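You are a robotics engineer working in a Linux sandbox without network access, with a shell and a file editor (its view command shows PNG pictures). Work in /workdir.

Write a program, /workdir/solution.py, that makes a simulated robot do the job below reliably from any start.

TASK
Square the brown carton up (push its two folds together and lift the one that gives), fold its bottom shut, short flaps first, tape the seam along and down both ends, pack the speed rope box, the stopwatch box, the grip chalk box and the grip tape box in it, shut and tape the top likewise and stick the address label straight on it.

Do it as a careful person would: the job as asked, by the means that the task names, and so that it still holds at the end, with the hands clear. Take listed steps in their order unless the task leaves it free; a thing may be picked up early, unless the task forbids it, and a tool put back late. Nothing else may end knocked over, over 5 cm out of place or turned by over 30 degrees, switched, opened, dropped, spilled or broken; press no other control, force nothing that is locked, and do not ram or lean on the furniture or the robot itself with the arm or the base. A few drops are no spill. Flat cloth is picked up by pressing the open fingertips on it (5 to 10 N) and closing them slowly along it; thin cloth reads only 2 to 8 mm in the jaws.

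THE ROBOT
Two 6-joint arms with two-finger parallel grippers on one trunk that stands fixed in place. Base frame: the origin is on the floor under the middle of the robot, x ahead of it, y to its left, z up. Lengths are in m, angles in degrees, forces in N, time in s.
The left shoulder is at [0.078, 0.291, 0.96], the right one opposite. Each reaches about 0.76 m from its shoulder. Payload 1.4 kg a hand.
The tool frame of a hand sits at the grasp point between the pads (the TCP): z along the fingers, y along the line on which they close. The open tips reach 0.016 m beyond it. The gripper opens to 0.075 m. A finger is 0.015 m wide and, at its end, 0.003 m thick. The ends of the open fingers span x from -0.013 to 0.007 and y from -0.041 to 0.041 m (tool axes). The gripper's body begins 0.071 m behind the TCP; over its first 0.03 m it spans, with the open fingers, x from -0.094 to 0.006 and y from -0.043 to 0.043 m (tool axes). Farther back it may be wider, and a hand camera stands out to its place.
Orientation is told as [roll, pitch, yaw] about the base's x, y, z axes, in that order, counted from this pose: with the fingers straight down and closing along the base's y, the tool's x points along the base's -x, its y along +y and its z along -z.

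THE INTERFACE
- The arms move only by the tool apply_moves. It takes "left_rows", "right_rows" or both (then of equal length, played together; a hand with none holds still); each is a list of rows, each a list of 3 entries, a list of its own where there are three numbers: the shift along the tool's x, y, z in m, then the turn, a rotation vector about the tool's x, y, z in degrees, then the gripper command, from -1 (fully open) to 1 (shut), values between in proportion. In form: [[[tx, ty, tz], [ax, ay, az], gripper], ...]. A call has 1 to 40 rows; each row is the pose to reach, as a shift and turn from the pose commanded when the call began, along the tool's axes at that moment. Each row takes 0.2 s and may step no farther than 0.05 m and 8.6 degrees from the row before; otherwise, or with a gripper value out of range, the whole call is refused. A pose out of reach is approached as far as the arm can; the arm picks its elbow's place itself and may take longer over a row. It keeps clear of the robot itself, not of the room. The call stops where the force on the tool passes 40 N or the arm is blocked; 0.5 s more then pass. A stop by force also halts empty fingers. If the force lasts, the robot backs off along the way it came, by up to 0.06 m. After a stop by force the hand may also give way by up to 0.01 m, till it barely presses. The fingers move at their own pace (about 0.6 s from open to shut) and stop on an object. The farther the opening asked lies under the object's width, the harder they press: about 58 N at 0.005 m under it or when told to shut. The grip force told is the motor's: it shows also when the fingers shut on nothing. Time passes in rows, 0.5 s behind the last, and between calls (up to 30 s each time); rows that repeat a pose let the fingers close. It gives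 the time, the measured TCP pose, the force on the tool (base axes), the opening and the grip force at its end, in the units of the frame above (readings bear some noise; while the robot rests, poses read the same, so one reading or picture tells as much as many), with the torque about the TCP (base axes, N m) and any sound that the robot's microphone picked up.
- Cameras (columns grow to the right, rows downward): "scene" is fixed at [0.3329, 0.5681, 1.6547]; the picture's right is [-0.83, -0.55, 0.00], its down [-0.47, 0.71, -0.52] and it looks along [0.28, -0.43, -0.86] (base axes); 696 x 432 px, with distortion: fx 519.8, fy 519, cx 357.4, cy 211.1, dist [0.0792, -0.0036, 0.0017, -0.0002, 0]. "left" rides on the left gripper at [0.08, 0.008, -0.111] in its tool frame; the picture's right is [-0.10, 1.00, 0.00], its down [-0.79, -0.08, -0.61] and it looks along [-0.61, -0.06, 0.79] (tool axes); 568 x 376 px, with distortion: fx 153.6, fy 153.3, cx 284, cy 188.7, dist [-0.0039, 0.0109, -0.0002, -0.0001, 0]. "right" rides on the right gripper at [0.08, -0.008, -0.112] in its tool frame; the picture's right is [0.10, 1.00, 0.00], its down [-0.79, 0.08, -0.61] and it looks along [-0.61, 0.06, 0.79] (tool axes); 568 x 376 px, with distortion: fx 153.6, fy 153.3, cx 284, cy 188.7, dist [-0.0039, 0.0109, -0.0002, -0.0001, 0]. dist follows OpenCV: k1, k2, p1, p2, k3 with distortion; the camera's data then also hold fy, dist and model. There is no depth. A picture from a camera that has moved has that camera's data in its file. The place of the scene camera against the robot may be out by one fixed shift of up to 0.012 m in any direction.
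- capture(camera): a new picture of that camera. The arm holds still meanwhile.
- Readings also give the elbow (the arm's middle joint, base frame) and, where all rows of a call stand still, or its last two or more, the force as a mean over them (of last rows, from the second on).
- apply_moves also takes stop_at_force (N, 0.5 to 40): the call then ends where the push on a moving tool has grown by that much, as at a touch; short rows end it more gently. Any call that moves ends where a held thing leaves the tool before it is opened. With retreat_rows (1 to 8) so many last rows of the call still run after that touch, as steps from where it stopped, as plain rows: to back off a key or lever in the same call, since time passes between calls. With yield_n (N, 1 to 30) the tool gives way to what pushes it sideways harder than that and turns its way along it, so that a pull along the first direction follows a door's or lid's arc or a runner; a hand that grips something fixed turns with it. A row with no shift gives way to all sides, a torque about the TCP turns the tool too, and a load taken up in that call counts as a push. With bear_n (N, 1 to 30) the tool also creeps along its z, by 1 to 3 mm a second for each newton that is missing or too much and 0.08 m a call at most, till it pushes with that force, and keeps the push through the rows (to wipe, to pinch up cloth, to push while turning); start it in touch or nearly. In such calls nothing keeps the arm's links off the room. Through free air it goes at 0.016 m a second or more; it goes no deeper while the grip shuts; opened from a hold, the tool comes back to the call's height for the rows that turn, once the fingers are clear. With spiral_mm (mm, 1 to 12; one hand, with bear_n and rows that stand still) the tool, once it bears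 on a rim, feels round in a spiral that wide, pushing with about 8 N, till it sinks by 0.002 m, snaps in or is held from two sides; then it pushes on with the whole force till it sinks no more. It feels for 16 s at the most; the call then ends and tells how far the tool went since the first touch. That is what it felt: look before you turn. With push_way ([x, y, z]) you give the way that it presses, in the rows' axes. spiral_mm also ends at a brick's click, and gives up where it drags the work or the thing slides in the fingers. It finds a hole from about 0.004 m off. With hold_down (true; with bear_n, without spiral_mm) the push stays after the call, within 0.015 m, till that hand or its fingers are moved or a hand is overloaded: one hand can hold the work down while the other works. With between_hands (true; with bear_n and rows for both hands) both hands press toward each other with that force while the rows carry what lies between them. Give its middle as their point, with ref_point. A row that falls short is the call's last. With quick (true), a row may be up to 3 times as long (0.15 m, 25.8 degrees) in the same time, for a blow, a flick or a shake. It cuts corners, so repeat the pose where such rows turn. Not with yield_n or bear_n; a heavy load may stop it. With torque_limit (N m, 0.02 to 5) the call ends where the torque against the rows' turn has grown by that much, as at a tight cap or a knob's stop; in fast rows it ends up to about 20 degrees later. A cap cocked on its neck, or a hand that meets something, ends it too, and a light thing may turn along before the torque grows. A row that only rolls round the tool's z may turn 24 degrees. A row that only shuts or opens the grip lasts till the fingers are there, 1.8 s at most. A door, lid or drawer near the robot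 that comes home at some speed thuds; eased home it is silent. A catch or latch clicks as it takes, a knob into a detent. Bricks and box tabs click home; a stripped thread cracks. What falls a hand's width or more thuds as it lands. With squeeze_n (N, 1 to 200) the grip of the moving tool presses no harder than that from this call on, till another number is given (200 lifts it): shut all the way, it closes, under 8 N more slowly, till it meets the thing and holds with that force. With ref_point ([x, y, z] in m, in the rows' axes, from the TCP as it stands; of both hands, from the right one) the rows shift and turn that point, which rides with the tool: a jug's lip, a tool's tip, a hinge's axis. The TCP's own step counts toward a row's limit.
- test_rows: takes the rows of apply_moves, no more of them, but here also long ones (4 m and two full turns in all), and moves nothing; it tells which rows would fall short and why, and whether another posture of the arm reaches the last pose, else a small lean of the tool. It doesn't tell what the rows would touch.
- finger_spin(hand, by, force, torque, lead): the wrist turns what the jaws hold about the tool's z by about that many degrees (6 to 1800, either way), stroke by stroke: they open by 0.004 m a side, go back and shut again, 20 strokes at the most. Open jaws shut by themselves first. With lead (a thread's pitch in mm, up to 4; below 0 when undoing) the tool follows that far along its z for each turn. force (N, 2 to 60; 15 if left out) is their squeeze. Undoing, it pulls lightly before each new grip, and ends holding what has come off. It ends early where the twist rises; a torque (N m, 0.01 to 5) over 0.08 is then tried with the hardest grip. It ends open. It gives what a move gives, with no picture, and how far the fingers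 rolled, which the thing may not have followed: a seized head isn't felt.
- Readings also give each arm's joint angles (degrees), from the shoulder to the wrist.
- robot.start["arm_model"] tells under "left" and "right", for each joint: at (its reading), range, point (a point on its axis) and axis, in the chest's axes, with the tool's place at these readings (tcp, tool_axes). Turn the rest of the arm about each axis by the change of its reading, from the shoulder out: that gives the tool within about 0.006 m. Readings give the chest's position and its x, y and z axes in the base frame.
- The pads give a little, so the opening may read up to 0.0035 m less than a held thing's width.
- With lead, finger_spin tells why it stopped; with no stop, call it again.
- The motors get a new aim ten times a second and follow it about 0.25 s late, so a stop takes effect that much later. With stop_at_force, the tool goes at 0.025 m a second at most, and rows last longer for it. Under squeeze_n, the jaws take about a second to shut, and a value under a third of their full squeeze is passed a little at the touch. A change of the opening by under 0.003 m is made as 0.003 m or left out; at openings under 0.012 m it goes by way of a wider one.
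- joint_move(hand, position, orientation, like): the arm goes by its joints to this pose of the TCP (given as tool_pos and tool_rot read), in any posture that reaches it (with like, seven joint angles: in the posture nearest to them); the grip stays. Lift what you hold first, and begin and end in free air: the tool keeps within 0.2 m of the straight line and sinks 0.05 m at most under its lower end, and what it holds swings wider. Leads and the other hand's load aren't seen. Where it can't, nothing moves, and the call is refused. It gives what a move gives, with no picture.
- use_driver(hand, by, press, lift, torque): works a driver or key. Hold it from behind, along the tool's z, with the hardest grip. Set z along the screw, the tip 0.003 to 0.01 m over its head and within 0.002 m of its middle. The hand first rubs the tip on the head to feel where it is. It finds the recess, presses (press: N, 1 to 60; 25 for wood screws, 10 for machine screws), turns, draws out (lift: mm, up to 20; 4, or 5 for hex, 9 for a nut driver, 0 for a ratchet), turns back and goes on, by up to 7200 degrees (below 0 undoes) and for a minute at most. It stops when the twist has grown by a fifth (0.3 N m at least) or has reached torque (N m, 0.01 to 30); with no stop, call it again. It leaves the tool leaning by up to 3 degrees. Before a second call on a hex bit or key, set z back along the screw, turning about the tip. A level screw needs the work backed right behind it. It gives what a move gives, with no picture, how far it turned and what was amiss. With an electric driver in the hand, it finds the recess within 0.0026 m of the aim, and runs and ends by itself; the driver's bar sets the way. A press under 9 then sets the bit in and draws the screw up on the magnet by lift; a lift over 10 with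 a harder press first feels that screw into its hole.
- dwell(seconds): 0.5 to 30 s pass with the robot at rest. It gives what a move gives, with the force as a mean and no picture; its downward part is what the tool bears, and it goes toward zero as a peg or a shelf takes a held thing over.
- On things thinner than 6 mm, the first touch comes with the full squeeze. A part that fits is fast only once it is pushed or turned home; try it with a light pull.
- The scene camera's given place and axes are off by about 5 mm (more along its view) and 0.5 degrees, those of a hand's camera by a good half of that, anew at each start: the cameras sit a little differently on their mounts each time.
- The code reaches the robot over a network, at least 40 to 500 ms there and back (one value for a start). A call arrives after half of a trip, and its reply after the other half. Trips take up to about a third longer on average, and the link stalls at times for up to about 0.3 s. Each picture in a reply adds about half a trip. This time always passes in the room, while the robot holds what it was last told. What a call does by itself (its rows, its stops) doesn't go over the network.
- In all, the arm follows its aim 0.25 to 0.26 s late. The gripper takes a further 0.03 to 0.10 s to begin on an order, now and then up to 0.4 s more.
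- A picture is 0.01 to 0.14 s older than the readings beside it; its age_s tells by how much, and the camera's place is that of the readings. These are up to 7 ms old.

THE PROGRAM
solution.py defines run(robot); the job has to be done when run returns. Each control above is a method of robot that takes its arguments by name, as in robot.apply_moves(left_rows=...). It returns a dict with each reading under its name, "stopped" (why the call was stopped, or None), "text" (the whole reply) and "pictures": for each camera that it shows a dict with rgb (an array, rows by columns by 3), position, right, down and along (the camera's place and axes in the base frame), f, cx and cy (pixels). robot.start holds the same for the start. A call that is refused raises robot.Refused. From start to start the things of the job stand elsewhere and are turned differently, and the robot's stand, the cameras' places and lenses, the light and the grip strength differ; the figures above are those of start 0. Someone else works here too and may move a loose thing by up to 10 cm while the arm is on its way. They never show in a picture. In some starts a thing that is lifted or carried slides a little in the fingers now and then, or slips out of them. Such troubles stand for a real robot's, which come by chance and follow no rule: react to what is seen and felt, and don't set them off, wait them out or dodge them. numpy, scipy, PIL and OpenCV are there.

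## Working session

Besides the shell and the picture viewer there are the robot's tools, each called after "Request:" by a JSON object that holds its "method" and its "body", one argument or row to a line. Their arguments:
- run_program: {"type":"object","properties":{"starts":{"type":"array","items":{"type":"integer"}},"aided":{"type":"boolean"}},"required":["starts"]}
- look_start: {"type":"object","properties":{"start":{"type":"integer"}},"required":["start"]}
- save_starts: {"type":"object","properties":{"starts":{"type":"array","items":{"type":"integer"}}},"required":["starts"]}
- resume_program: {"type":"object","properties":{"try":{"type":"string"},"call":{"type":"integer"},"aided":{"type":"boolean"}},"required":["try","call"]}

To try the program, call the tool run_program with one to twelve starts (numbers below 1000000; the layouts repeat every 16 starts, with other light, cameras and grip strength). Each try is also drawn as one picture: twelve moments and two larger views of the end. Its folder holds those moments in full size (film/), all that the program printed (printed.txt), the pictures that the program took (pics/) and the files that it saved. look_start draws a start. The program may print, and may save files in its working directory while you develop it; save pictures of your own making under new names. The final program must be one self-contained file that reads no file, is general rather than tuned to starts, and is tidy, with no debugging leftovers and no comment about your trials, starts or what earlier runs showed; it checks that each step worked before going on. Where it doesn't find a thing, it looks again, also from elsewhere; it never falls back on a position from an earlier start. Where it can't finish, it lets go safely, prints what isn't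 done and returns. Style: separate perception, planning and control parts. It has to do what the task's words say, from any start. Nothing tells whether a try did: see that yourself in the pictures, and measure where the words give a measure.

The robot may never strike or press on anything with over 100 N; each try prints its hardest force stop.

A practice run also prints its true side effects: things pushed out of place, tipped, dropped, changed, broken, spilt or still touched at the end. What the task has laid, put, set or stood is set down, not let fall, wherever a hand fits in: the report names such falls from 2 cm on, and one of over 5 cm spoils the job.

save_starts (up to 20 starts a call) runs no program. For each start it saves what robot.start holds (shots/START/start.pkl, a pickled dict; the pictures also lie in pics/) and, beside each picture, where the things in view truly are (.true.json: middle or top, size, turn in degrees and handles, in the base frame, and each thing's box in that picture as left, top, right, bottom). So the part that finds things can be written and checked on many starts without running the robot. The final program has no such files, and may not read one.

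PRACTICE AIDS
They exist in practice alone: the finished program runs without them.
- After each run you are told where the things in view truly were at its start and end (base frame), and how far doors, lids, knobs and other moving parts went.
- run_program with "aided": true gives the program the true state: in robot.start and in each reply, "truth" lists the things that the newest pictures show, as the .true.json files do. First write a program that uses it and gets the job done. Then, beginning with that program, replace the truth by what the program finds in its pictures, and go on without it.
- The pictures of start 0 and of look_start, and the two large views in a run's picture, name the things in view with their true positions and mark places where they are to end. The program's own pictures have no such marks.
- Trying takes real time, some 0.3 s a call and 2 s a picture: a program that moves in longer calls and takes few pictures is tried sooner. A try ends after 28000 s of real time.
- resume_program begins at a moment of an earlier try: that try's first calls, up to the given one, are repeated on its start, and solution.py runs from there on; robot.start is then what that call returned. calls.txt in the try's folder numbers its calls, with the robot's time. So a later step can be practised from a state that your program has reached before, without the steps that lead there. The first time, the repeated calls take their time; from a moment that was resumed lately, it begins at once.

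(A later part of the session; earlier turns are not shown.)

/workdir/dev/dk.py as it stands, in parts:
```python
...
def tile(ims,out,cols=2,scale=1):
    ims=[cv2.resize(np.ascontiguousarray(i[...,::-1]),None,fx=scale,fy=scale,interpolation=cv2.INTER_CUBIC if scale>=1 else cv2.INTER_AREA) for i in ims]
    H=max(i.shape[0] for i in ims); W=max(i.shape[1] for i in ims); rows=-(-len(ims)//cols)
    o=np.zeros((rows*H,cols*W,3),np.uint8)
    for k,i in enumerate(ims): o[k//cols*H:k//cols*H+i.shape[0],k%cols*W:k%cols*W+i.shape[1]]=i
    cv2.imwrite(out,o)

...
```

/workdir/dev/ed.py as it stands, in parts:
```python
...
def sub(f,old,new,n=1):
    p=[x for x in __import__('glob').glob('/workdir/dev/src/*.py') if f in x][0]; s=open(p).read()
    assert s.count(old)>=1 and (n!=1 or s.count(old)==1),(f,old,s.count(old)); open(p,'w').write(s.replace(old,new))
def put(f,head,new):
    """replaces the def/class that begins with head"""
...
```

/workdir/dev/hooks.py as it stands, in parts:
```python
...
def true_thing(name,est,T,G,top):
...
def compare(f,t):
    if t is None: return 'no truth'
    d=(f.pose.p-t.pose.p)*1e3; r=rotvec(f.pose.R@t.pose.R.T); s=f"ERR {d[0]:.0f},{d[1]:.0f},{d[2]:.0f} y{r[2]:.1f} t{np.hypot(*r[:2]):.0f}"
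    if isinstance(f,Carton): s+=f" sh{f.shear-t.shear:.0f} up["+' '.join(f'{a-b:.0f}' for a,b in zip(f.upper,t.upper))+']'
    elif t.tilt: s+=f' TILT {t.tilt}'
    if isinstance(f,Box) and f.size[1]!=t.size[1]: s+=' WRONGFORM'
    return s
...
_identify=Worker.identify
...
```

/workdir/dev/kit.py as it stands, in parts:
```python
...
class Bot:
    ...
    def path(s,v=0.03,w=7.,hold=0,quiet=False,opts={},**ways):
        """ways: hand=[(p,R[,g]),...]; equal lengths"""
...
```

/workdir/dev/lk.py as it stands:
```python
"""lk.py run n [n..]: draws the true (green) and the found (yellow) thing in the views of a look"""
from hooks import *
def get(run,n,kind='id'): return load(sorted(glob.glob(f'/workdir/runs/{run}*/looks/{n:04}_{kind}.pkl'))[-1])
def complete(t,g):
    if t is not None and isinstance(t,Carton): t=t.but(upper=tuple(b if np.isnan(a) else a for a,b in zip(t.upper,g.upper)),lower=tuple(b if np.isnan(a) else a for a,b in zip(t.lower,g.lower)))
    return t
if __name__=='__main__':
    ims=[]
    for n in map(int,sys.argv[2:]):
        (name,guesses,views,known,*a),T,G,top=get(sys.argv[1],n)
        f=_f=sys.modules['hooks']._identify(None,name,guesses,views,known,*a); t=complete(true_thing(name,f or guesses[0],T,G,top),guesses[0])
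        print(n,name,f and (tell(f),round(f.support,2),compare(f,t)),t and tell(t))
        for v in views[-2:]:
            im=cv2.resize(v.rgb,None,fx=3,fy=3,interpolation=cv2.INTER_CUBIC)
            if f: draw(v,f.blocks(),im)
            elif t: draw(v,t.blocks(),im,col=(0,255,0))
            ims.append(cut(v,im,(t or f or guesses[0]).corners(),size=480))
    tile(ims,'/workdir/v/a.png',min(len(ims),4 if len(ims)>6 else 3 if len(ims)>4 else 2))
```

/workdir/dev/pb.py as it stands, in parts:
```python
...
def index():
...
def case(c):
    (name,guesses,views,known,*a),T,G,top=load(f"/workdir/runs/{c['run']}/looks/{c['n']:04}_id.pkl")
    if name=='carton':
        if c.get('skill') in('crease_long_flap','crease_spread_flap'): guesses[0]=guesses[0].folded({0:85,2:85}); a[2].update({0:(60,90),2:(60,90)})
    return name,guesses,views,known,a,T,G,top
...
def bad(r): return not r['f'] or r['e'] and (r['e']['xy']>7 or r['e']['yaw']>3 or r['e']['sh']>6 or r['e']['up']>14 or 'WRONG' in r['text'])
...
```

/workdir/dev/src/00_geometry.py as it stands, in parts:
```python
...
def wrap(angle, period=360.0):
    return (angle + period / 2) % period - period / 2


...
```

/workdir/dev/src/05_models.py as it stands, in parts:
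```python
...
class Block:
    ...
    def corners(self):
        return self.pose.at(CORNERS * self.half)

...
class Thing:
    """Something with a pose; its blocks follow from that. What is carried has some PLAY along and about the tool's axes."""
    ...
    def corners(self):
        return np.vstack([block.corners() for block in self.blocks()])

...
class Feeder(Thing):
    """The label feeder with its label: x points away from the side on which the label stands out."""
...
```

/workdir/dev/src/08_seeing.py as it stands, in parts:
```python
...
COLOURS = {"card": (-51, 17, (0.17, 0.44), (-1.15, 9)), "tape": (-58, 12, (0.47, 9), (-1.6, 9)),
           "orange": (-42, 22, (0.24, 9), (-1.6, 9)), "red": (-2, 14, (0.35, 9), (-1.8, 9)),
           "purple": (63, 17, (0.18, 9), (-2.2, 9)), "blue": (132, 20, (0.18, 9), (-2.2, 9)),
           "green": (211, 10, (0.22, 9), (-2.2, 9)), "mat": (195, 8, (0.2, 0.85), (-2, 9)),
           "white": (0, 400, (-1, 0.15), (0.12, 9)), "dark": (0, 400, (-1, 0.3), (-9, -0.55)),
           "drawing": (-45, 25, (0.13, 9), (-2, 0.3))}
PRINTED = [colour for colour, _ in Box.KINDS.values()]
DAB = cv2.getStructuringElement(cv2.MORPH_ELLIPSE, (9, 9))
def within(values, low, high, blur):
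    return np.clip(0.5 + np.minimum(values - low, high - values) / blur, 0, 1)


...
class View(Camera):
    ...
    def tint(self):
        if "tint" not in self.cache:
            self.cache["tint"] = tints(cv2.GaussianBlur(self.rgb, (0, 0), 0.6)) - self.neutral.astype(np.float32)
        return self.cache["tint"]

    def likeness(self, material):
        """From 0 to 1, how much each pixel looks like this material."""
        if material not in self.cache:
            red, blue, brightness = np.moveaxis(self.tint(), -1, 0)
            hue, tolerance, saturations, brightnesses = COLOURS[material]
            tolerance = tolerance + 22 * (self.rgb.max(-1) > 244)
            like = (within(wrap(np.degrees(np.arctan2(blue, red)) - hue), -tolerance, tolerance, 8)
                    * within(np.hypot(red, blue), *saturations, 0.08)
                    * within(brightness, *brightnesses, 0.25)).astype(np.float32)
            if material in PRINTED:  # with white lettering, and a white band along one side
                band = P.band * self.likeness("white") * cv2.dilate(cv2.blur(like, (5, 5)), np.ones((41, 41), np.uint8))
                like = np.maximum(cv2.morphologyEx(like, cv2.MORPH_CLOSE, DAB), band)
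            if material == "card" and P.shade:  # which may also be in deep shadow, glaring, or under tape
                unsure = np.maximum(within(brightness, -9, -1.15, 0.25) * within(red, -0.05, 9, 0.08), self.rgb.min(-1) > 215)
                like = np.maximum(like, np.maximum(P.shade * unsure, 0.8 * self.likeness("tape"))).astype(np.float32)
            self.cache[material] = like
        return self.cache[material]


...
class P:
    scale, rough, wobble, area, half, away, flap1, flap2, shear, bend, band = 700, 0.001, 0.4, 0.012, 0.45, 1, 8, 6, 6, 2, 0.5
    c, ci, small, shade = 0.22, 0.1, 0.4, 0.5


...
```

```bash
cd /workdir/dev; export OMP_NUM_THREADS=1 OPENBLAS_NUM_THREADS=1; cat b5.py; cat sv.py | head -60; sed -n 95,171p src/10_calibration.py
```

```text
from sv import *
for k in eval(sys.argv[1]):
    V,arms,T=raw(k); o=things(T); t0=time.time(); s=f'{k:2}'; W=take_stock(arms,V); o['tape gun']=o['gun']; o['label feeder']=o['feeder']
    N_=[n for n in ['carton','tape gun',*Box.KINDS] if W.get(n)]; G=gauge([W[n] for n in N_],[o[n] for n in N_]); o={n:t.but(pose=G@t.pose) for n,t in o.items()}
    for n,f in W.items(): s+=' |'+(' none' if f is None else err(f,o[n],180 if "box" in n else 360) if n in o else f'{n[0]} {f.pose.yaw-G.yaw:4.1f}')
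    print(s,round(time.time()-t0),flush=True)
    for v in V: v.cache={}
    pickle.dump((V,arms,T,W,G),open(f'/workdir/dev/cal/sw{k}.pkl','wb'))
import sys; sys.path.insert(0,'/workdir/dev')
from dk import *
def raw(k):
    V,arms,T=pickle.load(open(f'/workdir/runs/{"078" if k<8 else "079"}_start{k}/survey.pkl','rb')); V=V[:24]
    for h in HANDS: m=arms[h].mount; arms[h]=Arm(h); arms[h].mount=arms[h].nominal_mount=m
    for v in V: v.angles=v.joints-Arm.FLEX*arms[v.name].weight(v.joints)
    for i,v in enumerate(V):
        v.cache={}; o=V[i^1]; own=arm_balls(arms[v.name],v.joints,0.075); oth=arm_balls(arms[o.name],o.joints,0.075)
        v.mark_robot(np.vstack([own[-11:],oth]))
    for h in HANDS:
        n=np.median(np.vstack([v.table_tints() for v in V if v.name==h]),0)
        for v in V:
            if v.name==h: v.balance(n)
    return V,arms,T
def calibrated(k,redo=False):
    f=f'/tmp/sv{k}.pkl'
    if redo or not os.path.exists(f):
        V,arms,T=raw(k); t=time.time(); n=calibrate_arms(arms,V)
        pickle.dump((V,arms,T),open(f,'wb'))
    return pickle.load(open(f,'rb'))
def err(a,b,per=360): return f"{(a.pose.p[0]-b.pose.p[0])*1e3:3.0f},{(a.pose.p[1]-b.pose.p[1])*1e3:3.0f},{wrap(a.pose.yaw-b.pose.yaw,per):4.1f}"

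def gauge(W,o):
    """rigid map from the truth's frame into the program's, from things found (list) and true (list)"""
    a=np.array([t.pose.p[:2] for t in o]); b=np.array([t.pose.p[:2] for t in W]); w=np.ones(len(a))
    for _ in range(12):
        ma,mb=w@a/w.sum(),w@b/w.sum(); A_,B_=a-ma,b-mb; yaw=atand(w@(A_[:,0]*B_[:,1]-A_[:,1]*B_[:,0]),w@(A_*B_).sum(1))
        G=Pose((*(mb-rz(yaw)[:2,:2]@ma),0),rz(yaw)); w=1/(1+(np.linalg.norm(G.at(np.c_[a,0*a[:,0]])[:,:2]-b,axis=1)/0.003)**2)
    return G
            unknowns = self.unknowns(k)
            own, here = (self.x * self.spread)[unknowns], self.camera(k, (self.x * self.spread)[unknowns])[0]
            for n, step in zip(unknowns, np.diag(0.01 * self.spread[unknowns])):
                moved = self.camera(k, own + step)[0]
                motions[k, :, n] = 100 * np.r_[moved.p - here.p, cv2.Rodrigues(moved.R @ here.R.T)[0][:, 0]]
        return motions

    def feature_equations(self, motions, scale):
        """Normal equations that make the rays of matched features meet and keep the unknowns small."""
        first, second = self.matches[:, :2].astype(int).T
        p, R = np.array([view.pose.p for view in self.views]), np.array([view.pose.R for view in self.views])
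        a = np.einsum("nij,nj->ni", R[first], self.matches[:, 2:5])
        b = np.einsum("nij,nj->ni", R[second], self.matches[:, 5:8])
        base = p[second] - p[first]
        normal, at_a, at_b = np.cross(a, b), np.cross(b, base), np.cross(base, a)
        size = np.sqrt((at_a ** 2).sum(1) + (at_b ** 2).sum(1))
        error = (normal * base).sum(1) / size
        along = normal - base * ((normal * base).sum(1) / (base ** 2).sum(1))[:, None]
        J = np.zeros((len(error), len(self.views), 6))
        J[np.arange(len(error)), first] = np.hstack([-along, np.cross(a, at_a)]) / size[:, None]
        J[np.arange(len(error)), second] = np.hstack([along, np.cross(b, at_b)]) / size[:, None]
        J = J.reshape(len(error), -1) @ motions.reshape(-1, len(self.x))
        weight = 1 / (1 + (error / scale) ** 2) ** 2 / (2 * scale) ** 2
        return J.T @ (J * weight[:, None]) + np.eye(len(self.x)), -J.T @ (weight * error) - self.x

    def refine(self, things, reach, blur):
        """Adjusts the arms and the things together, by the things' edges. Returns the things."""
        motions, size = self.camera_motions(), len(self.x)
        rows, edges = [], []
        for n, thing in enumerate(things):
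            blocks, others = thing.blocks(), [b for other in things if other is not thing for b in other.blocks()]
            shifts = [(all_lines(thing.varied(*step).blocks()) - all_lines(blocks)) * 100 for step in np.diag(self.THING_SPREAD) / 100]
            for view, motion in zip(self.views, motions):
                e = Edges(view, blocks, others, reach)
                J = np.zeros((len(e.line), size + 3 * len(things)))
                J[:, :size] = -np.hstack([e.gradient, np.cross(e.points - view.pose.p, e.gradient)]) @ motion
                J[:, size + 3 * n:size + 3 * n + 3] = np.stack([(e.gradient * e.on(shift)).sum(1) for shift in shifts], 1)
                rows.append(J), edges.append(e)
        J, offsets, weights = np.vstack(rows), np.vstack([e.offsets for e in edges]), np.vstack([e.weights for e in edges])
        normal, gradient, step = np.eye(J.shape[1]), np.zeros(J.shape[1]), np.zeros(J.shape[1])
        normal[:size, :size], gradient[:size] = self.feature_equations(motions, 0.002 * blur + 0.001)
        for width in np.geomspace(blur, max(0.8, blur / 3), 8):
            matched, drawn = match_edges(J @ step, offsets, weights, width)
            weight = matched / (matched + 0.15) / width ** 2 / 3
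            step = np.linalg.solve(normal + J.T @ (J * weight[:, None]), gradient + J.T @ (weight * drawn))
        self.advance(step[:size])
        self.support = np.minimum(matched, 1).mean()
        return [thing.varied(*change) for thing, change in zip(things, step[size:].reshape(-1, 3) * self.THING_SPREAD)]


def take_stock(arms, views):
    """Calibrates the arms on views of the whole table and returns the things in them by name; None for those not found."""
    calibration, things = Calibration(arms, views), {}

    def add(name, *guess, **settings):
        things[name] = find(guess[0], views, *guess[1:], [t for t in things.values() if t and type(t) is not Mat], **settings)

    def refine(*stages):
        names = [name for name, thing in things.items() if thing]
        for reach, blur in stages:
            things.update(zip(names, calibration.refine([things[name] for name in names], reach, blur)))

    add("carton", Carton.lying(0.45, -0.08, -90, 3.4), (0.2, 0.25), np.arange(-96, 97, 6), each=2)
    add("mat", Mat(Pose((0.45, -0.1, MAT - 0.001))), (0.16, 0.2), np.arange(-8, 9, 4), each=1)
    add("tape gun", Gun(Pose((0.5, -0.42, Gun.HEIGHT))), (0.22, 0.25), np.arange(0, 360, 6), each=2)
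    if all(things.values()):
        refine((0.025, 7), (0.015, 3), (0.008, 1.5))
        middle = things["mat"].pose.p
        add("label feeder", Feeder(Pose((middle[0] + 0.26, -0.3, TABLE + Feeder.SIZE[2] / 2))), (0.15, 0.25), np.arange(-48, 49, 6))
        for name, (_, size) in Box.KINDS.items():
            add(name, Box(name, Pose((middle[0] + 0.1, 0.05, TABLE + size[2] / 2))), (0.23, 0.48), np.arange(0, 180, 6))
        refine((0.015, 3), (0.008, 1.5), (0.006, 1))
        masked = [view.behind(hulls(filter(None, things.values()))) for view in views]
        placard = next(search(Placard(Pose((middle[0] + 0.28, 0.08, TABLE))), masked, (0.15, 0.3), np.arange(-20, 21, 4)))[0]
        if placard.filled > 0.25:
            things["placard"] = placard
    return things
```

```bash
cd /workdir/dev; export OMP_NUM_THREADS=1 OPENBLAS_NUM_THREADS=1; time python pb.py "name in ('tape gun','label feeder','address label')" -v
```

```text
addres  lay_label 2 NF 0 bad 0 xy 2/3/3 yaw 0/0/0 sup .38 .44 fill .37 .42
addres  press_label 3 NF 1 bad 0 xy 2/2/2 yaw 0/0/0 sup .42 .44 fill .38 .40
addres  recover 2 NF 2 bad 0 xy - yaw - sup .00 .00 fill .00 .00
label   take_label 10 NF 4 bad 0 xy 4/5/6 yaw 0/1/1 sup .25 .28 fill .65 .66
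tape g  put_gun 54 NF 15 bad 0 xy 2/3/5 yaw 0/1/1 sup .43 .76 fill .63 .91
tape g  take_gun 56 NF 18 bad 0 xy 3/4/4 yaw 0/0/1 sup .44 .77 fill .69 .90
time 0.23
101:0 227 tape gun take_gun 1 None NF (0.560,-0.451,0.749) y10
101:0 239 tape gun put_gun 1 None NF (0.462,-0.427,0.749) y60
101:1 222 tape gun take_gun 1 None NF (0.492,-0.582,0.749) y-7
101:1 232 tape gun put_gun 1 None NF (0.459,-0.458,0.750) y46
101:1 670 tape gun take_gun 1 None NF (0.462,-0.451,0.750) y44
101:1 679 tape gun put_gun 1 None NF (0.493,-0.585,0.749) y-8
101:1 691 el feeder take_label 1 None NF (0.715,-0.392,0.757) y-7
102:10 204 tape gun take_gun 1 None NF (0.589,-0.495,0.749) y5
102:10 216 tape gun put_gun 1 None NF (0.461,-0.432,0.749) y58
102:2 208 tape gun take_gun 1 None NF (0.463,-0.477,0.749) y10
102:2 218 tape gun put_gun 1 None NF (0.458,-0.427,0.750) y58
102:4 327 tape gun take_gun 1 None NF (0.583,-0.477,0.749) y-13
102:4 349 tape gun put_gun 1 None NF (0.475,-0.426,0.750) y58
102:5 206 tape gun take_gun 1 None NF (0.485,-0.466,0.749) y-7
102:5 573 tape gun put_gun 1 None NF (0.489,-0.472,0.749) y-5
102:6 228 tape gun take_gun 1 None NF (0.407,-0.421,0.749) y11
102:7 237 tape gun take_gun 1 None NF (0.509,-0.472,0.749) y1
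102:7 729 tape gun put_gun 1 None NF (0.508,-0.477,0.749) y-0
102:9 213 tape gun take_gun 1 None NF (0.414,-0.423,0.749) y10
103:11 251 tape gun take_gun 1 None NF (0.517,-0.433,0.749) y6
103:11 955 tape gun put_gun 1 None NF (0.518,-0.437,0.749) y4
103:11 957 el feeder take_label 1 None NF (0.777,-0.268,0.757) y18
103:11 1016 ess label recover 2 None NF (0.441,-0.198,0.808) y-75
103:11 1018 el feeder take_label 1 None NF (0.691,-0.305,0.760) y19
103:11 1031 el feeder take_label 1 None NF (0.591,-0.393,0.772) y-61
103:12 227 tape gun take_gun 1 None NF (0.447,-0.574,0.749) y22
103:12 240 tape gun put_gun 1 None NF (0.449,-0.454,0.751) y47
103:14 285 tape gun take_gun 1 None NF (0.538,-0.499,0.749) y9
103:14 296 tape gun put_gun 1 None NF (0.466,-0.421,0.750) y59
103:14 857 tape gun take_gun 1 None NF (0.470,-0.412,0.750) y61
103:14 871 tape gun put_gun 1 None NF (0.539,-0.501,0.749) y9
103:15 224 tape gun take_gun 1 None NF (0.496,-0.519,0.749) y21
103:15 235 tape gun put_gun 1 None NF (0.462,-0.425,0.750) y58
103:15 742 tape gun take_gun 1 None NF (0.463,-0.415,0.750) y57
103:15 753 tape gun put_gun 1 None NF (0.496,-0.520,0.749) y21
103:15 773 ess label recover 2 None NF (0.456,-0.074,0.912) y-13
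103:15 785 ess label press_label 2 None NF (0.548,-0.166,0.909) y-74
103:4 255 tape gun take_gun 1 None NF (0.562,-0.492,0.749) y6
103:4 268 tape gun put_gun 1 None NF (0.477,-0.424,0.750) y57
103:4 782 tape gun take_gun 1 None NF (0.487,-0.421,0.750) y51
real	0m16.316s
user	0m30.898s
sys	0m0.892s
```

```bash
cd /workdir/dev; export OMP_NUM_THREADS=1 OPENBLAS_NUM_THREADS=1; cat dr.py; cat > /tmp/g1.py <<'E'
import sys; sys.path.insert(0,'/workdir/dev')
from pb import *
C=[c for c in index() if c['name']=='tape gun' and c['run']>'102']
for c in C[:60]:
    name,guesses,views,known,a,T,G,top=case(c)
    if len(views)!=1: continue
    Gun.SUPPORT=0.0
    f=hooks._identify(None,name,guesses,views,known,*a); t=true_thing(name,f or guesses[0],T,G,top)
    print(c['run'],c['n'],c['skill'],f and f'{f.support:.2f} fill {f.filled:.2f} sc {f.score:.0f} pieces {f.pieces:.0f}',f and compare(f,t))
E
python /tmp/g1.py
```

```text
"""dr.py run:n ...: true thing (green) in the views; with -f the found one (yellow); -r raw"""
from pb import *
ims=[]
for a in [a for a in sys.argv[1:] if a[0]!='-']:
    r,k,n=a.split(':'); name,guesses,views,known,x,T,G,top=case(dict(run=f'{r}_start{k}',n=int(n)))
    f=hooks._identify(None,name,guesses,views,known,*x); t=complete(true_thing(name,f or guesses[0],T,G,top),guesses[0])
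    print(a,name,f and (tell(f),round(f.support,2),compare(f,t)),t and tell(t))
    for v in views[-2:]:
        im=cv2.resize(v.rgb,None,fx=3,fy=3,interpolation=cv2.INTER_CUBIC)
        if '-f' in sys.argv and f: draw(v,f.blocks(),im)
        elif '-r' not in sys.argv: draw(v,t.blocks(),im,col=(0,255,0))
        ims.append(cut(v,im,(t or f or guesses[0]).corners(),size=400))
tile(ims,'/workdir/v/a.png',min(len(ims),4))
102_start10 204 take_gun 0.26 fill 0.38 sc -9 pieces 12 ERR -2,0,0 y0.6 t0
102_start10 216 put_gun 0.30 fill 0.67 sc 7 pieces 10 ERR -3,-6,0 y0.3 t0
102_start10 225 take_gun 0.76 fill 0.90 sc 36 pieces 11 ERR -2,-1,0 y0.2 t0
102_start10 258 put_gun 0.82 fill 0.92 sc 50 pieces 14 ERR -2,-1,0 y0.2 t0
102_start2 208 take_gun 0.31 fill 0.67 sc 3 pieces 13 ERR -1,-1,0 y0.3 t0
102_start2 218 put_gun 0.34 fill 0.79 sc 15 pieces 12 ERR 1,-1,-1 y1.0 t0 TILT 2
102_start2 227 take_gun 0.77 fill 0.88 sc 36 pieces 13 ERR -0,-2,0 y0.4 t0 TILT 2
102_start2 260 put_gun 0.73 fill 0.85 sc 41 pieces 14 ERR 1,-3,1 y0.4 t0 TILT 1
102_start4 327 take_gun 0.21 fill 0.58 sc -7 pieces 14 ERR -5,-10,0 y-4.7 t0
102_start4 338 take_gun 0.44 fill 0.69 sc 11 pieces 16 ERR -3,-0,0 y-0.0 t0
102_start4 349 put_gun 0.39 fill 0.80 sc 17 pieces 11 ERR -0,-4,-1 y-0.5 t0 TILT 1
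102_start4 358 take_gun 0.78 fill 0.91 sc 37 pieces 11 ERR -1,-4,0 y-0.5 t0 TILT 1
102_start4 388 put_gun 0.84 fill 0.93 sc 53 pieces 16 ERR -1,-3,0 y-0.2 t0 TILT 1
102_start5 206 take_gun 0.28 fill 0.42 sc -8 pieces 12 ERR -3,-2,0 y-0.6 t0
102_start5 215 put_gun 0.44 fill 0.82 sc 20 pieces 11 ERR 1,-3,0 y-0.0 t0
102_start5 224 take_gun 0.72 fill 0.90 sc 34 pieces 11 ERR 1,-2,0 y-0.2 t0
102_start5 256 put_gun 0.82 fill 0.93 sc 52 pieces 16 ERR 1,-1,0 y-0.4 t0
102_start5 526 take_gun 0.73 fill 0.91 sc 35 pieces 11 ERR -0,-1,0 y-0.4 t0
102_start5 557 put_gun 0.78 fill 0.94 sc 49 pieces 14 ERR 1,-2,0 y0.6 t0
102_start5 564 take_gun 0.55 fill 0.82 sc 20 pieces 13 ERR -1,-4,0 y0.4 t0
102_start5 573 put_gun 0.28 fill 0.51 sc -4 pieces 12 ERR -1,2,0 y-0.4 t0
102_start6 228 take_gun None None
102_start6 237 put_gun 0.58 fill 0.84 sc 27 pieces 12 ERR -1,-3,0 y0.5 t0
102_start6 246 take_gun 0.80 fill 0.90 sc 39 pieces 13 ERR 1,-2,0 y0.2 t0
102_start6 276 put_gun 0.83 fill 0.92 sc 52 pieces 17 ERR 1,-1,0 y0.5 t0
102_start7 237 take_gun None None
102_start7 247 put_gun 0.56 fill 0.87 sc 30 pieces 12 ERR 2,1,0 y0.5 t0
102_start7 257 take_gun 0.75 fill 0.91 sc 38 pieces 11 ERR 1,-2,0 y0.1 t0
102_start7 287 put_gun 0.80 fill 0.94 sc 51 pieces 14 ERR 1,-1,0 y0.0 t0
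102_start7 675 take_gun 0.77 fill 0.92 sc 38 pieces 11 ERR 0,-3,0 y-0.2 t0
102_start7 711 put_gun 0.82 fill 0.94 sc 55 pieces 17 ERR 0,-2,0 y0.1 t0
102_start7 718 take_gun 0.63 fill 0.84 sc 24 pieces 13 ERR -1,-4,0 y-0.2 t0
102_start7 729 put_gun 0.26 fill 0.44 sc -8 pieces 12 ERR 0,2,0 y0.6 t0
102_start9 213 take_gun 0.22 fill 0.36 sc -12 pieces 12 ERR -3,-1,0 y0.5 t0
102_start9 223 put_gun 0.53 fill 0.84 sc 23 pieces 11 ERR -2,-4,0 y0.2 t0
102_start9 232 take_gun 0.74 fill 0.91 sc 35 pieces 11 ERR -0,-3,0 y-0.5 t0
102_start9 264 put_gun 0.78 fill 0.91 sc 49 pieces 18 ERR -0,-1,0 y0.5 t0
103_start11 251 take_gun None None
103_start11 262 put_gun 0.46 fill 0.79 sc 19 pieces 11 ERR 1,-4,0 y0.2 t0
103_start11 271 take_gun 0.68 fill 0.91 sc 33 pieces 11 ERR 1,-1,0 y0.1 t0
103_start11 303 put_gun 0.76 fill 0.90 sc 47 pieces 13 ERR 1,-0,0 y-0.0 t0
103_start11 317 take_gun 0.71 fill 0.89 sc 35 pieces 13 ERR 1,-2,0 y-0.3 t0
103_start11 349 put_gun 0.70 fill 0.92 sc 45 pieces 14 ERR 2,-1,0 y0.4 t0
103_start11 363 take_gun 0.67 fill 0.91 sc 33 pieces 11 ERR 2,-2,0 y0.2 t0
103_start11 398 put_gun 0.74 fill 0.92 sc 48 pieces 14 ERR 1,-1,0 y0.5 t0
103_start11 855 take_gun 0.72 fill 0.91 sc 36 pieces 13 ERR 2,-2,0 y0.3 t0
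103_start11 887 put_gun 0.78 fill 0.93 sc 49 pieces 15 ERR 1,-1,0 y-0.2 t0
103_start11 901 take_gun 0.69 fill 0.89 sc 32 pieces 10 no truth
103_start11 934 put_gun 0.77 fill 0.93 sc 49 pieces 13 ERR 1,0,0 y0.2 t0
103_start11 941 take_gun 0.47 fill 0.74 sc 13 pieces 14 ERR 1,-4,0 y-0.1 t0
103_start11 955 put_gun 0.22 fill 0.38 sc -13 pieces 13 ERR 2,1,0 y0.8 t0
103_start12 227 take_gun 0.21 fill 0.35 sc -13 pieces 13 ERR -2,-2,0 y-0.1 t0
103_start12 240 put_gun 0.25 fill 0.64 sc 3 pieces 11 ERR 2,1,-2 y-0.1 t0
103_start12 249 take_gun 0.78 fill 0.90 sc 37 pieces 11 ERR 1,-4,0 y-0.2 t0
103_start12 281 put_gun 0.76 fill 0.91 sc 47 pieces 14 ERR 0,-3,0 y-0.3 t0
103_start14 285 take_gun None None
103_start14 296 put_gun 0.34 fill 0.72 sc 11 pieces 12 ERR 1,-1,-1 y0.2 t0 TILT 1
103_start14 305 take_gun 0.79 fill 0.90 sc 39 pieces 13 ERR -0,-3,0 y-0.0 t0 TILT 1
103_start14 338 put_gun 0.82 fill 0.92 sc 52 pieces 17 ERR -1,-3,0 y0.0 t0 TILT 1
103_start14 352 take_gun 0.80 fill 0.91 sc 39 pieces 13 ERR -0,-3,0 y-0.1 t0 TILT 1
```

```bash
cd /workdir/dev; export OMP_NUM_THREADS=1 OPENBLAS_NUM_THREADS=1; python dr.py 102:10:204 103:11:251 103:14:285 102:5:573 102:10:216 102:2:218 103:12:227 102:10:225
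```

```text
102:10:204 tape gun None (0.589,-0.495,0.749) y5
103:11:251 tape gun None (0.517,-0.433,0.749) y6
103:14:285 tape gun None (0.538,-0.499,0.749) y9
102:5:573 tape gun None (0.489,-0.472,0.749) y-5
102:10:216 tape gun None (0.461,-0.432,0.749) y58
102:2:218 tape gun None (0.458,-0.427,0.750) y58
103:12:227 tape gun None (0.447,-0.574,0.749) y22
102:10:225 tape gun ('(0.459,-0.434,0.749) y59', np.float64(0.76), 'ERR -2,-1,0 y0.2 t0') (0.461,-0.432,0.749) y58
```

View /workdir/v/a.png

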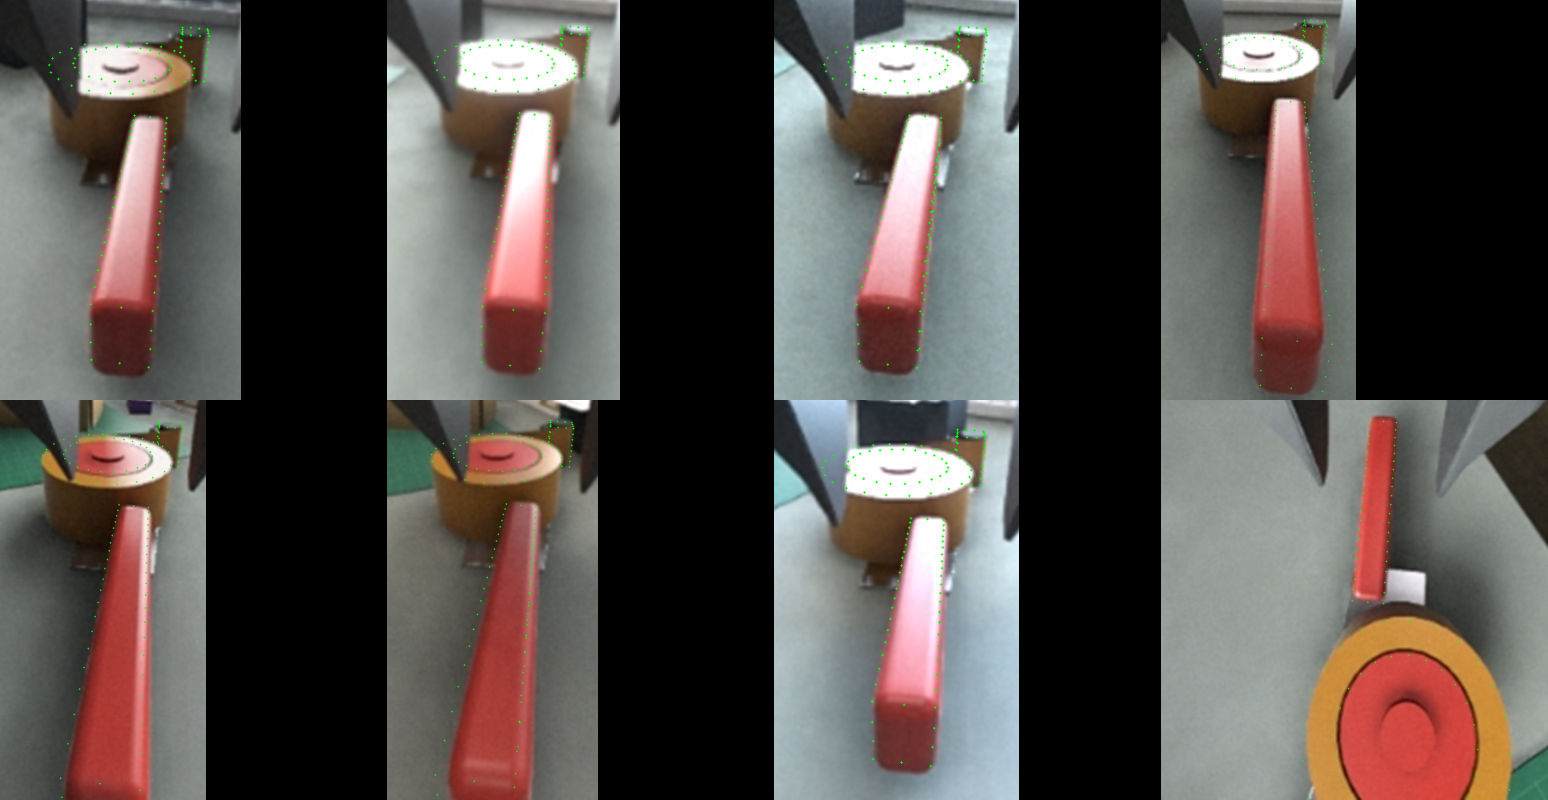

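```bash
cd /workdir/dev; export OMP_NUM_THREADS=1 OPENBLAS_NUM_THREADS=1; cat > /tmp/e.py <<'E'
import sys; sys.path.insert(0,'/workdir/dev')
from ed import *
put('08','    def likeness','''    def hued(self, colour):
        """From 0 to 1, how well each pixel has this colour."""
        if ("hued", colour) not in self.cache:
            red, blue, brightness = np.moveaxis(self.tint(), -1, 0)
            hue, tolerance, saturations, brightnesses = COLOURS[colour]
            tolerance = tolerance + 22 * (self.rgb.max(-1) > 244)
            self.cache["hued", colour] = (within(wrap(np.degrees(np.arctan2(blue, red)) - hue), -tolerance, tolerance, 8)
                                          * within(np.hypot(red, blue), *saturations, 0.08)
                                          * within(brightness, *brightnesses, 0.25)).astype(np.float32)
        return self.cache["hued", colour]

    def near(self, colour, size=41):
        return cv2.dilate(cv2.blur(self.hued(colour), (5, 5)), np.ones((size, size), np.uint8))

    def likeness(self, material):
        """From 0 to 1, how much each pixel looks like this material."""
        if material not in self.cache:
            like, (red, _, brightness) = self.hued(material), np.moveaxis(self.tint(), -1, 0)
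            if material in PRINTED:  # with white lettering, and a white band along one side
                like = np.maximum(cv2.morphologyEx(like, cv2.MORPH_CLOSE, DAB), 0.5 * self.hued("white") * self.near(material))
            if material in ("red", "tape"):  # which glare
                glare = within(brightness, 0.15, 9, 0.2) * within(red, -0.06, 9, 0.06)
                like = np.maximum(like, P.glare * glare * np.maximum(self.near("red"), self.near("tape")))
            if material == "card":  # which may also be in deep shadow, glaring, or under tape
                unsure = np.maximum(within(brightness, -9, -1.15, 0.25) * within(red, -0.05, 9, 0.08), self.rgb.min(-1) > 215)
                like = np.maximum(like, np.maximum(0.5 * unsure, 0.8 * self.hued("tape")))
            self.cache[material] = like.astype(np.float32)
        return self.cache[material]
''')
sub('08','c, ci, small, shade = 0.22, 0.1, 0.4, 0.5','c, ci, small, glare = 0.22, 0.1, 0.4, 0.6')
E
cat ed.py; python /tmp/e.py; sed -n 75,125p src/08_seeing.py | head -5; python pb.py "name in ('tape gun',)" | tail -4;  python pb.py "name in ('tape gun',)" P.glare=0.8 | tail -4
```

```text
"""helpers for editing the sources"""
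import re
def sub(f,old,new,n=1):
    p=[x for x in __import__('glob').glob('/workdir/dev/src/*.py') if f in x][0]; s=open(p).read()
    assert s.count(old)>=1 and (n!=1 or s.count(old)==1),(f,old,s.count(old)); open(p,'w').write(s.replace(old,new))
def put(f,head,new):
    """replaces the def/class that begins with head"""
    p=[x for x in __import__('glob').glob('/workdir/dev/src/*.py') if f in x][0]; s=open(p).read()
    ms=list(re.finditer(r'^( *)'+re.escape(head),s,re.M)); assert len(ms)==1,(head,len(ms)); m=ms[0]; ind=len(m.group(1))
    e=re.compile(r'\n+ {0,%d}[^ \n]'%ind).search(s,m.end()); end=e.start() if e else len(s.rstrip('\n'))
    start=m.start()
    if not new.strip(): start=len(s[:start].rstrip('\n'))
    open(p,'w').write(s[:start]+new.strip('\n')+s[end:])
        pixels = self.project(points) if pixels is None else pixels
        return sample(self.clear_to, pixels) > np.linalg.norm(points - self.pose.p, axis=-1)

    def table_tints(self):
        rays = self.coarse_rays()
tape g  put_gun 54 NF 12 bad 0 xy 2/4/5 yaw 0/1/1 sup .44 .76 fill .69 .91
tape g  take_gun 56 NF 16 bad 0 xy 3/4/5 yaw 0/0/1 sup .44 .75 fill .72 .90
time 0.27
tape g  put_gun 54 NF 11 bad 0 xy 2/4/5 yaw 0/1/1 sup .42 .76 fill .72 .91
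tape g  take_gun 56 NF 15 bad 0 xy 3/4/5 yaw 0/0/1 sup .43 .74 fill .74 .90
time 0.24
```

```bash
cd /workdir/dev; export OMP_NUM_THREADS=1 OPENBLAS_NUM_THREADS=1; cat > /tmp/g1.py <<'E'
import sys; sys.path.insert(0,'/workdir/dev')
from pb import *
Thing.SUPPORT=Feeder.SUPPORT=0.0
C=[c for c in index() if c['name']!='carton']
with mp.Pool(2) as p: R=p.map(one,C,4)
for r in sorted(R,key=lambda r:r['name'][-3:]):
    if not r['f'] or r['f'][0]<(0.42 if r['nv']==1 else 0.3) or bad(r) or r['f'][2]<0.5: print(r['run'].replace('_start',':'),r['n'],r['name'][:10],r['skill'][:8],r['nv'],r['f'] and '%.2f %.0f %.2f'%r['f'],r['text'][3:].replace(' t0',''))
print(len(R))
E
python /tmp/g1.py
```

```text
100:3 899 address la lay_labe 2 0.38 -4 0.37  -2,-1,-0 y-0.4
101:1 723 address la lay_labe 2 0.50 8 0.47  -0,-2,-0 y-0.2
103:11 1016 address la recover 2 None 
103:14 902 address la press_la 2 0.47 2 0.38  -0,-1,-0 y0.1
103:15 773 address la recover 2 None 
103:15 785 address la press_la 2 0.14 -13 0.32  42,41,3 y87.8 TILT 90
103:4 825 address la press_la 2 0.42 1 0.42  -2,-0,-0 y-0.0
102:2 453 grip tape  ferry 1 0.46 7 0.77  -7,15,-11 y2.5 TILT 25 WRONGFORM
102:2 508 grip tape  ferry 1 0.40 7 0.84  9,19,-11 y-1.5 TILT 25 WRONGFORM
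102:2 564 grip tape  ferry 1 0.41 6 0.78  -8,16,-11 y1.2 TILT 24 WRONGFORM
102:2 649 stopwatch  ferry 1 0.36 6 0.70  4,26,-35 y2.1 TILT 2
102:2 687 stopwatch  ferry 1 0.39 7 0.71  5,17,-35 y2.7 TILT 1
102:2 725 stopwatch  ferry 1 0.38 5 0.67  5,28,-35 y-0.0 TILT 2
102:4 507 grip chalk ferry 1 0.51 10 0.71  8,-0,0 y0.0
102:4 594 grip tape  ferry 1 0.38 7 0.86  6,6,-12 y1.5 TILT 26 WRONGFORM
102:4 607 grip tape  ferry 1 0.38 7 0.70  2,5,0 y0.0 TILT 26
102:4 686 stopwatch  ferry 1 0.44 8 0.82  9,-1,-54 y-3.2 TILT 27
102:4 699 stopwatch  ferry 1 0.36 6 0.64  9,7,0 y15.4 TILT 27
102:4 739 stopwatch  ferry 1 0.43 8 0.82  8,-1,-53 y-3.5 TILT 27
102:4 752 stopwatch  ferry 1 0.34 6 0.64  -0,6,0 y-0.6 TILT 27
102:4 792 stopwatch  ferry 1 0.43 9 0.78  10,13,-54 y-2.2 TILT 27
102:4 805 stopwatch  ferry 1 0.33 5 0.66  0,-4,0 y-2.8 TILT 27
102:6 448 grip tape  ferry 1 0.46 8 0.86  5,14,-11 y-0.8 TILT 25 WRONGFORM
102:6 535 stopwatch  ferry 1 0.28 4 0.79  -11,31,-56 y29.7 TILT 31
102:6 548 stopwatch  ferry 1 0.52 8 0.69  -0,1,0 y3.7 TILT 31
102:7 465 grip tape  ferry 1 0.36 5 0.70  3,22,-11 y15.6 TILT 25 WRONGFORM
102:7 522 grip tape  ferry 1 0.51 8 0.81  -7,16,-11 y1.0 TILT 25 WRONGFORM
102:7 534 grip tape  ferry 1 0.46 8 0.71  1,16,0 y1.4 TILT 25
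102:9 480 grip tape  ferry 1 0.48 8 0.85  -8,11,-11 y3.3 TILT 25 WRONGFORM
102:9 490 grip tape  ferry 1 0.50 6 0.65  -5,23,6 y-0.2 TILT 25 WRONGFORM
102:9 534 grip tape  ferry 1 0.39 7 0.79  12,12,-11 y-8.6 TILT 25 WRONGFORM
102:9 546 grip tape  ferry 1 0.42 6 0.71  1,-3,0 y0.8 TILT 25
103:11 514 grip chalk ferry 1 0.39 8 0.68  -6,15,0 y0.8
103:12 347 speed rope ferry 1 0.41 16 0.86  1,3,0 y0.6
103:12 395 grip chalk ferry 1 0.60 11 0.74  11,-1,0 y0.2
103:12 430 grip tape  drag_box 1 None 
103:12 435 grip tape  drag_box 1 0.35 1 0.45  1,-1,-1 y0.0 TILT 2
103:12 442 grip tape  drag_box 1 0.42 3 0.67  1,-2,0 y0.0 TILT 2
103:12 444 grip tape  drag_box 1 0.41 5 0.82  -1,2,0 y0.7 TILT 2
103:12 449 grip tape  drag_box 1 0.39 2 0.63  2,-1,0 y-0.1 TILT 2
103:12 567 stopwatch  ferry 1 0.40 9 0.75  -0,-0,0 y-0.3
103:14 597 grip tape  drag_box 1 0.80 19 0.97  -32,11,-6 y0.9 TILT 90 WRONGFORM
103:14 599 grip tape  drag_box 1 0.77 17 0.97  -33,13,-6 y0.9 TILT 90 WRONGFORM
103:4 519 grip chalk ferry 1 0.35 5 0.69  -1,8,0 y-17.2
100:3 866 label feed take_lab 1 0.25 -0 0.65  -3,-1,-0 y1.3
101:1 691 label feed take_lab 1 0.23 -4 0.59  -3,-1,-0 y0.0
102:5 587 label feed take_lab 1 0.28 1 0.67  -2,0,-0 y0.1
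102:7 731 label feed take_lab 1 0.29 1 0.67  -5,-2,-0 y0.3
103:11 957 label feed take_lab 1 0.21 -5 0.63  -2,-0,-0 y0.4
103:11 1018 label feed take_lab 1 0.07 -22 0.45  116,5,-3 y-31.8 TILT 95
103:11 1031 label feed take_lab 1 0.15 -9 0.64  197,134,-12 y85.8 TILT 90
103:14 873 label feed take_lab 1 0.27 -0 0.68  -5,-3,-0 y-0.3
103:15 755 label feed take_lab 1 0.31 3 0.66  -3,-4,-0 y0.1
103:4 795 label feed take_lab 1 0.27 0 0.66  -1,-2,-0 y-0.1
101:0 227 tape gun take_gun 1 0.36 3 0.61  -2,2,0 y0.8
101:1 222 tape gun take_gun 1 0.27 -8 0.43  -1,0,0 y0.5
101:1 232 tape gun put_gun 1 0.34 16 0.80  2,1,-1 y1.2 TILT 1
101:1 670 tape gun take_gun 1 0.36 7 0.69  -1,-3,0 y-0.1 TILT 1
101:1 679 tape gun put_gun 1 0.23 -7 0.49  1,-2,0 y0.6
102:10 204 tape gun take_gun 1 0.32 -1 0.54  -2,1,0 y0.6
102:10 216 tape gun put_gun 1 0.37 14 0.77  0,-1,0 y0.3
102:2 208 tape gun take_gun 1 0.37 10 0.77  -2,-1,0 y0.3
102:2 218 tape gun put_gun 1 0.38 19 0.83  1,-1,-1 y0.8 TILT 2
102:4 327 tape gun take_gun 1 0.16 -8 0.59  16,-16,0 y0.6
102:5 206 tape gun take_gun 1 0.32 1 0.59  -3,-1,0 y0.0
102:5 573 tape gun put_gun 1 0.29 4 0.64  -2,2,0 y-0.3
102:6 228 tape gun take_gun 1 0.26 -7 0.45  -2,-1,0 y0.4
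102:7 237 tape gun take_gun 1 0.28 -5 0.48  -4,-1,0 y-0.1
102:7 729 tape gun put_gun 1 0.27 -2 0.53  0,2,0 y0.6
102:9 213 tape gun take_gun 1 0.24 -9 0.43  -3,-1,0 y0.5
103:11 251 tape gun take_gun 1 0.20 -14 0.34  -3,-1,0 y-0.0
103:11 955 tape gun put_gun 1 0.22 -9 0.45  2,1,0 y0.8
103:12 227 tape gun take_gun 1 0.27 -4 0.52  -1,-2,0 y-0.1
103:12 240 tape gun put_gun 1 0.31 10 0.72  2,0,-2 y-0.1
103:14 285 tape gun take_gun 1 0.32 -7 0.42  -3,0,0 y0.4
103:14 296 tape gun put_gun 1 0.40 17 0.78  1,-1,-1 y0.1 TILT 1
103:14 871 tape gun put_gun 1 0.27 -6 0.48  -0,-1,0 y-0.3
103:15 224 tape gun take_gun 1 0.31 1 0.60  -1,-1,0 y0.8
103:15 235 tape gun put_gun 1 0.40 20 0.82  1,-1,-1 y0.5 TILT 1
103:15 753 tape gun put_gun 1 0.30 7 0.69  1,-2,0 y0.4
103:4 255 tape gun take_gun 1 0.39 8 0.67  -3,0,0 y0.7
103:4 782 tape gun take_gun 1 0.42 11 0.74  -2,-4,0 y0.5 TILT 1
409
```

```bash
cd /workdir/dev; export OMP_NUM_THREADS=1 OPENBLAS_NUM_THREADS=1; cat > lk2.py <<'E'
"""lk2.py mat1,mat2 run:k:n ...: picture and likenesses"""
from pb import *
ims=[]; M=sys.argv[1].split(',')
for a in sys.argv[2:]:
    r,k,n=a.split(':'); name,guesses,views,known,x,T,G,top=case(dict(run=f'{r}_start{k}',n=int(n)))
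    t=true_thing(name,guesses[0],T,G,top) or guesses[0]; v=views[-1]; c=t.corners()
    up=lambda im:cv2.resize(im,None,fx=3,fy=3,interpolation=cv2.INTER_NEAREST)
    ims.append(cut(v,up(v.rgb),c,size=300))
    L=np.stack([v.likeness(M[0]),v.likeness(M[-1]),v.clear_to<0.05],-1); ims.append(cut(v,up((L*255).astype(np.uint8)),c,size=300))
tile(ims,'/workdir/v/a.png',min(len(ims),6))
E
python lk2.py red,tape 103:11:251 102:9:213 103:14:285
```

```text
(no output)
```

View /workdir/v/a.png

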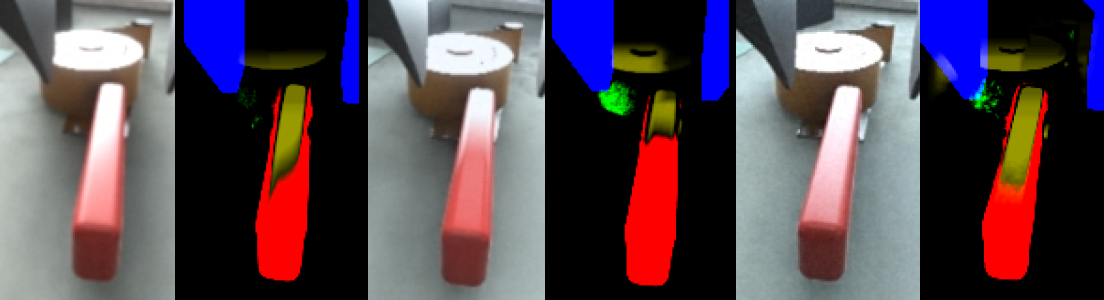

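```bash
cd /workdir/dev; export OMP_NUM_THREADS=1 OPENBLAS_NUM_THREADS=1; cat > /tmp/e.py <<'E'
import sys; sys.path.insert(0,'/workdir/dev')
from ed import *
sub('08','''            if material in ("red", "tape"):  # which glare
                glare = within(brightness, 0.15, 9, 0.2) * within(red, -0.06, 9, 0.06)
                like = np.maximum(like, P.glare * glare * np.maximum(self.near("red"), self.near("tape")))
''','''            if material in ("red", "tape"):  # which glare, and pale in a glancing light
                glare = within(brightness, 0.15, 9, 0.2) * within(red, -0.06, 9, 0.06)
                like = np.maximum(like, P.glare * np.maximum(glare * self.near("red", 61), (material == "tape") * self.hued("card")))
''')
E
python /tmp/e.py;  python pb.py "name in ('tape gun',)" | tail -4;  python pb.py "name in ('tape gun',)" P.glare=0.75 -v | tail -24
```

```text
tape g  put_gun 54 NF 9 bad 0 xy 2/4/5 yaw 0/1/1 sup .42 .76 fill .72 .92
tape g  take_gun 56 NF 15 bad 0 xy 3/4/5 yaw 0/0/1 sup .43 .76 fill .75 .92
time 0.26
101:1 222 tape gun take_gun 1 None NF (0.492,-0.582,0.749) y-7
101:1 232 tape gun put_gun 1 None NF (0.459,-0.458,0.750) y46
101:1 670 tape gun take_gun 1 None NF (0.462,-0.451,0.750) y44
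101:1 679 tape gun put_gun 1 None NF (0.493,-0.585,0.749) y-8
102:10 204 tape gun take_gun 1 None NF (0.589,-0.495,0.749) y5
102:10 216 tape gun put_gun 1 None NF (0.461,-0.432,0.749) y58
102:2 208 tape gun take_gun 1 None NF (0.463,-0.477,0.749) y10
102:2 218 tape gun put_gun 1 None NF (0.458,-0.427,0.750) y58
102:4 327 tape gun take_gun 1 None NF (0.583,-0.477,0.749) y-13
102:5 206 tape gun take_gun 1 None NF (0.485,-0.466,0.749) y-7
102:5 573 tape gun put_gun 1 None NF (0.489,-0.472,0.749) y-5
102:6 228 tape gun take_gun 1 None NF (0.407,-0.421,0.749) y11
102:7 237 tape gun take_gun 1 None NF (0.509,-0.472,0.749) y1
102:7 729 tape gun put_gun 1 None NF (0.508,-0.477,0.749) y-0
102:9 213 tape gun take_gun 1 None NF (0.414,-0.423,0.749) y10
103:11 251 tape gun take_gun 1 None NF (0.517,-0.433,0.749) y6
103:11 955 tape gun put_gun 1 None NF (0.518,-0.437,0.749) y4
103:12 227 tape gun take_gun 1 None NF (0.447,-0.574,0.749) y22
103:12 240 tape gun put_gun 1 None NF (0.449,-0.454,0.751) y47
103:14 285 tape gun take_gun 1 None NF (0.538,-0.499,0.749) y9
103:14 871 tape gun put_gun 1 None NF (0.539,-0.501,0.749) y9
103:15 224 tape gun take_gun 1 None NF (0.496,-0.519,0.749) y21
103:15 753 tape gun put_gun 1 None NF (0.496,-0.520,0.749) y21
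103:4 255 tape gun take_gun 1 None NF (0.562,-0.492,0.749) y6
```

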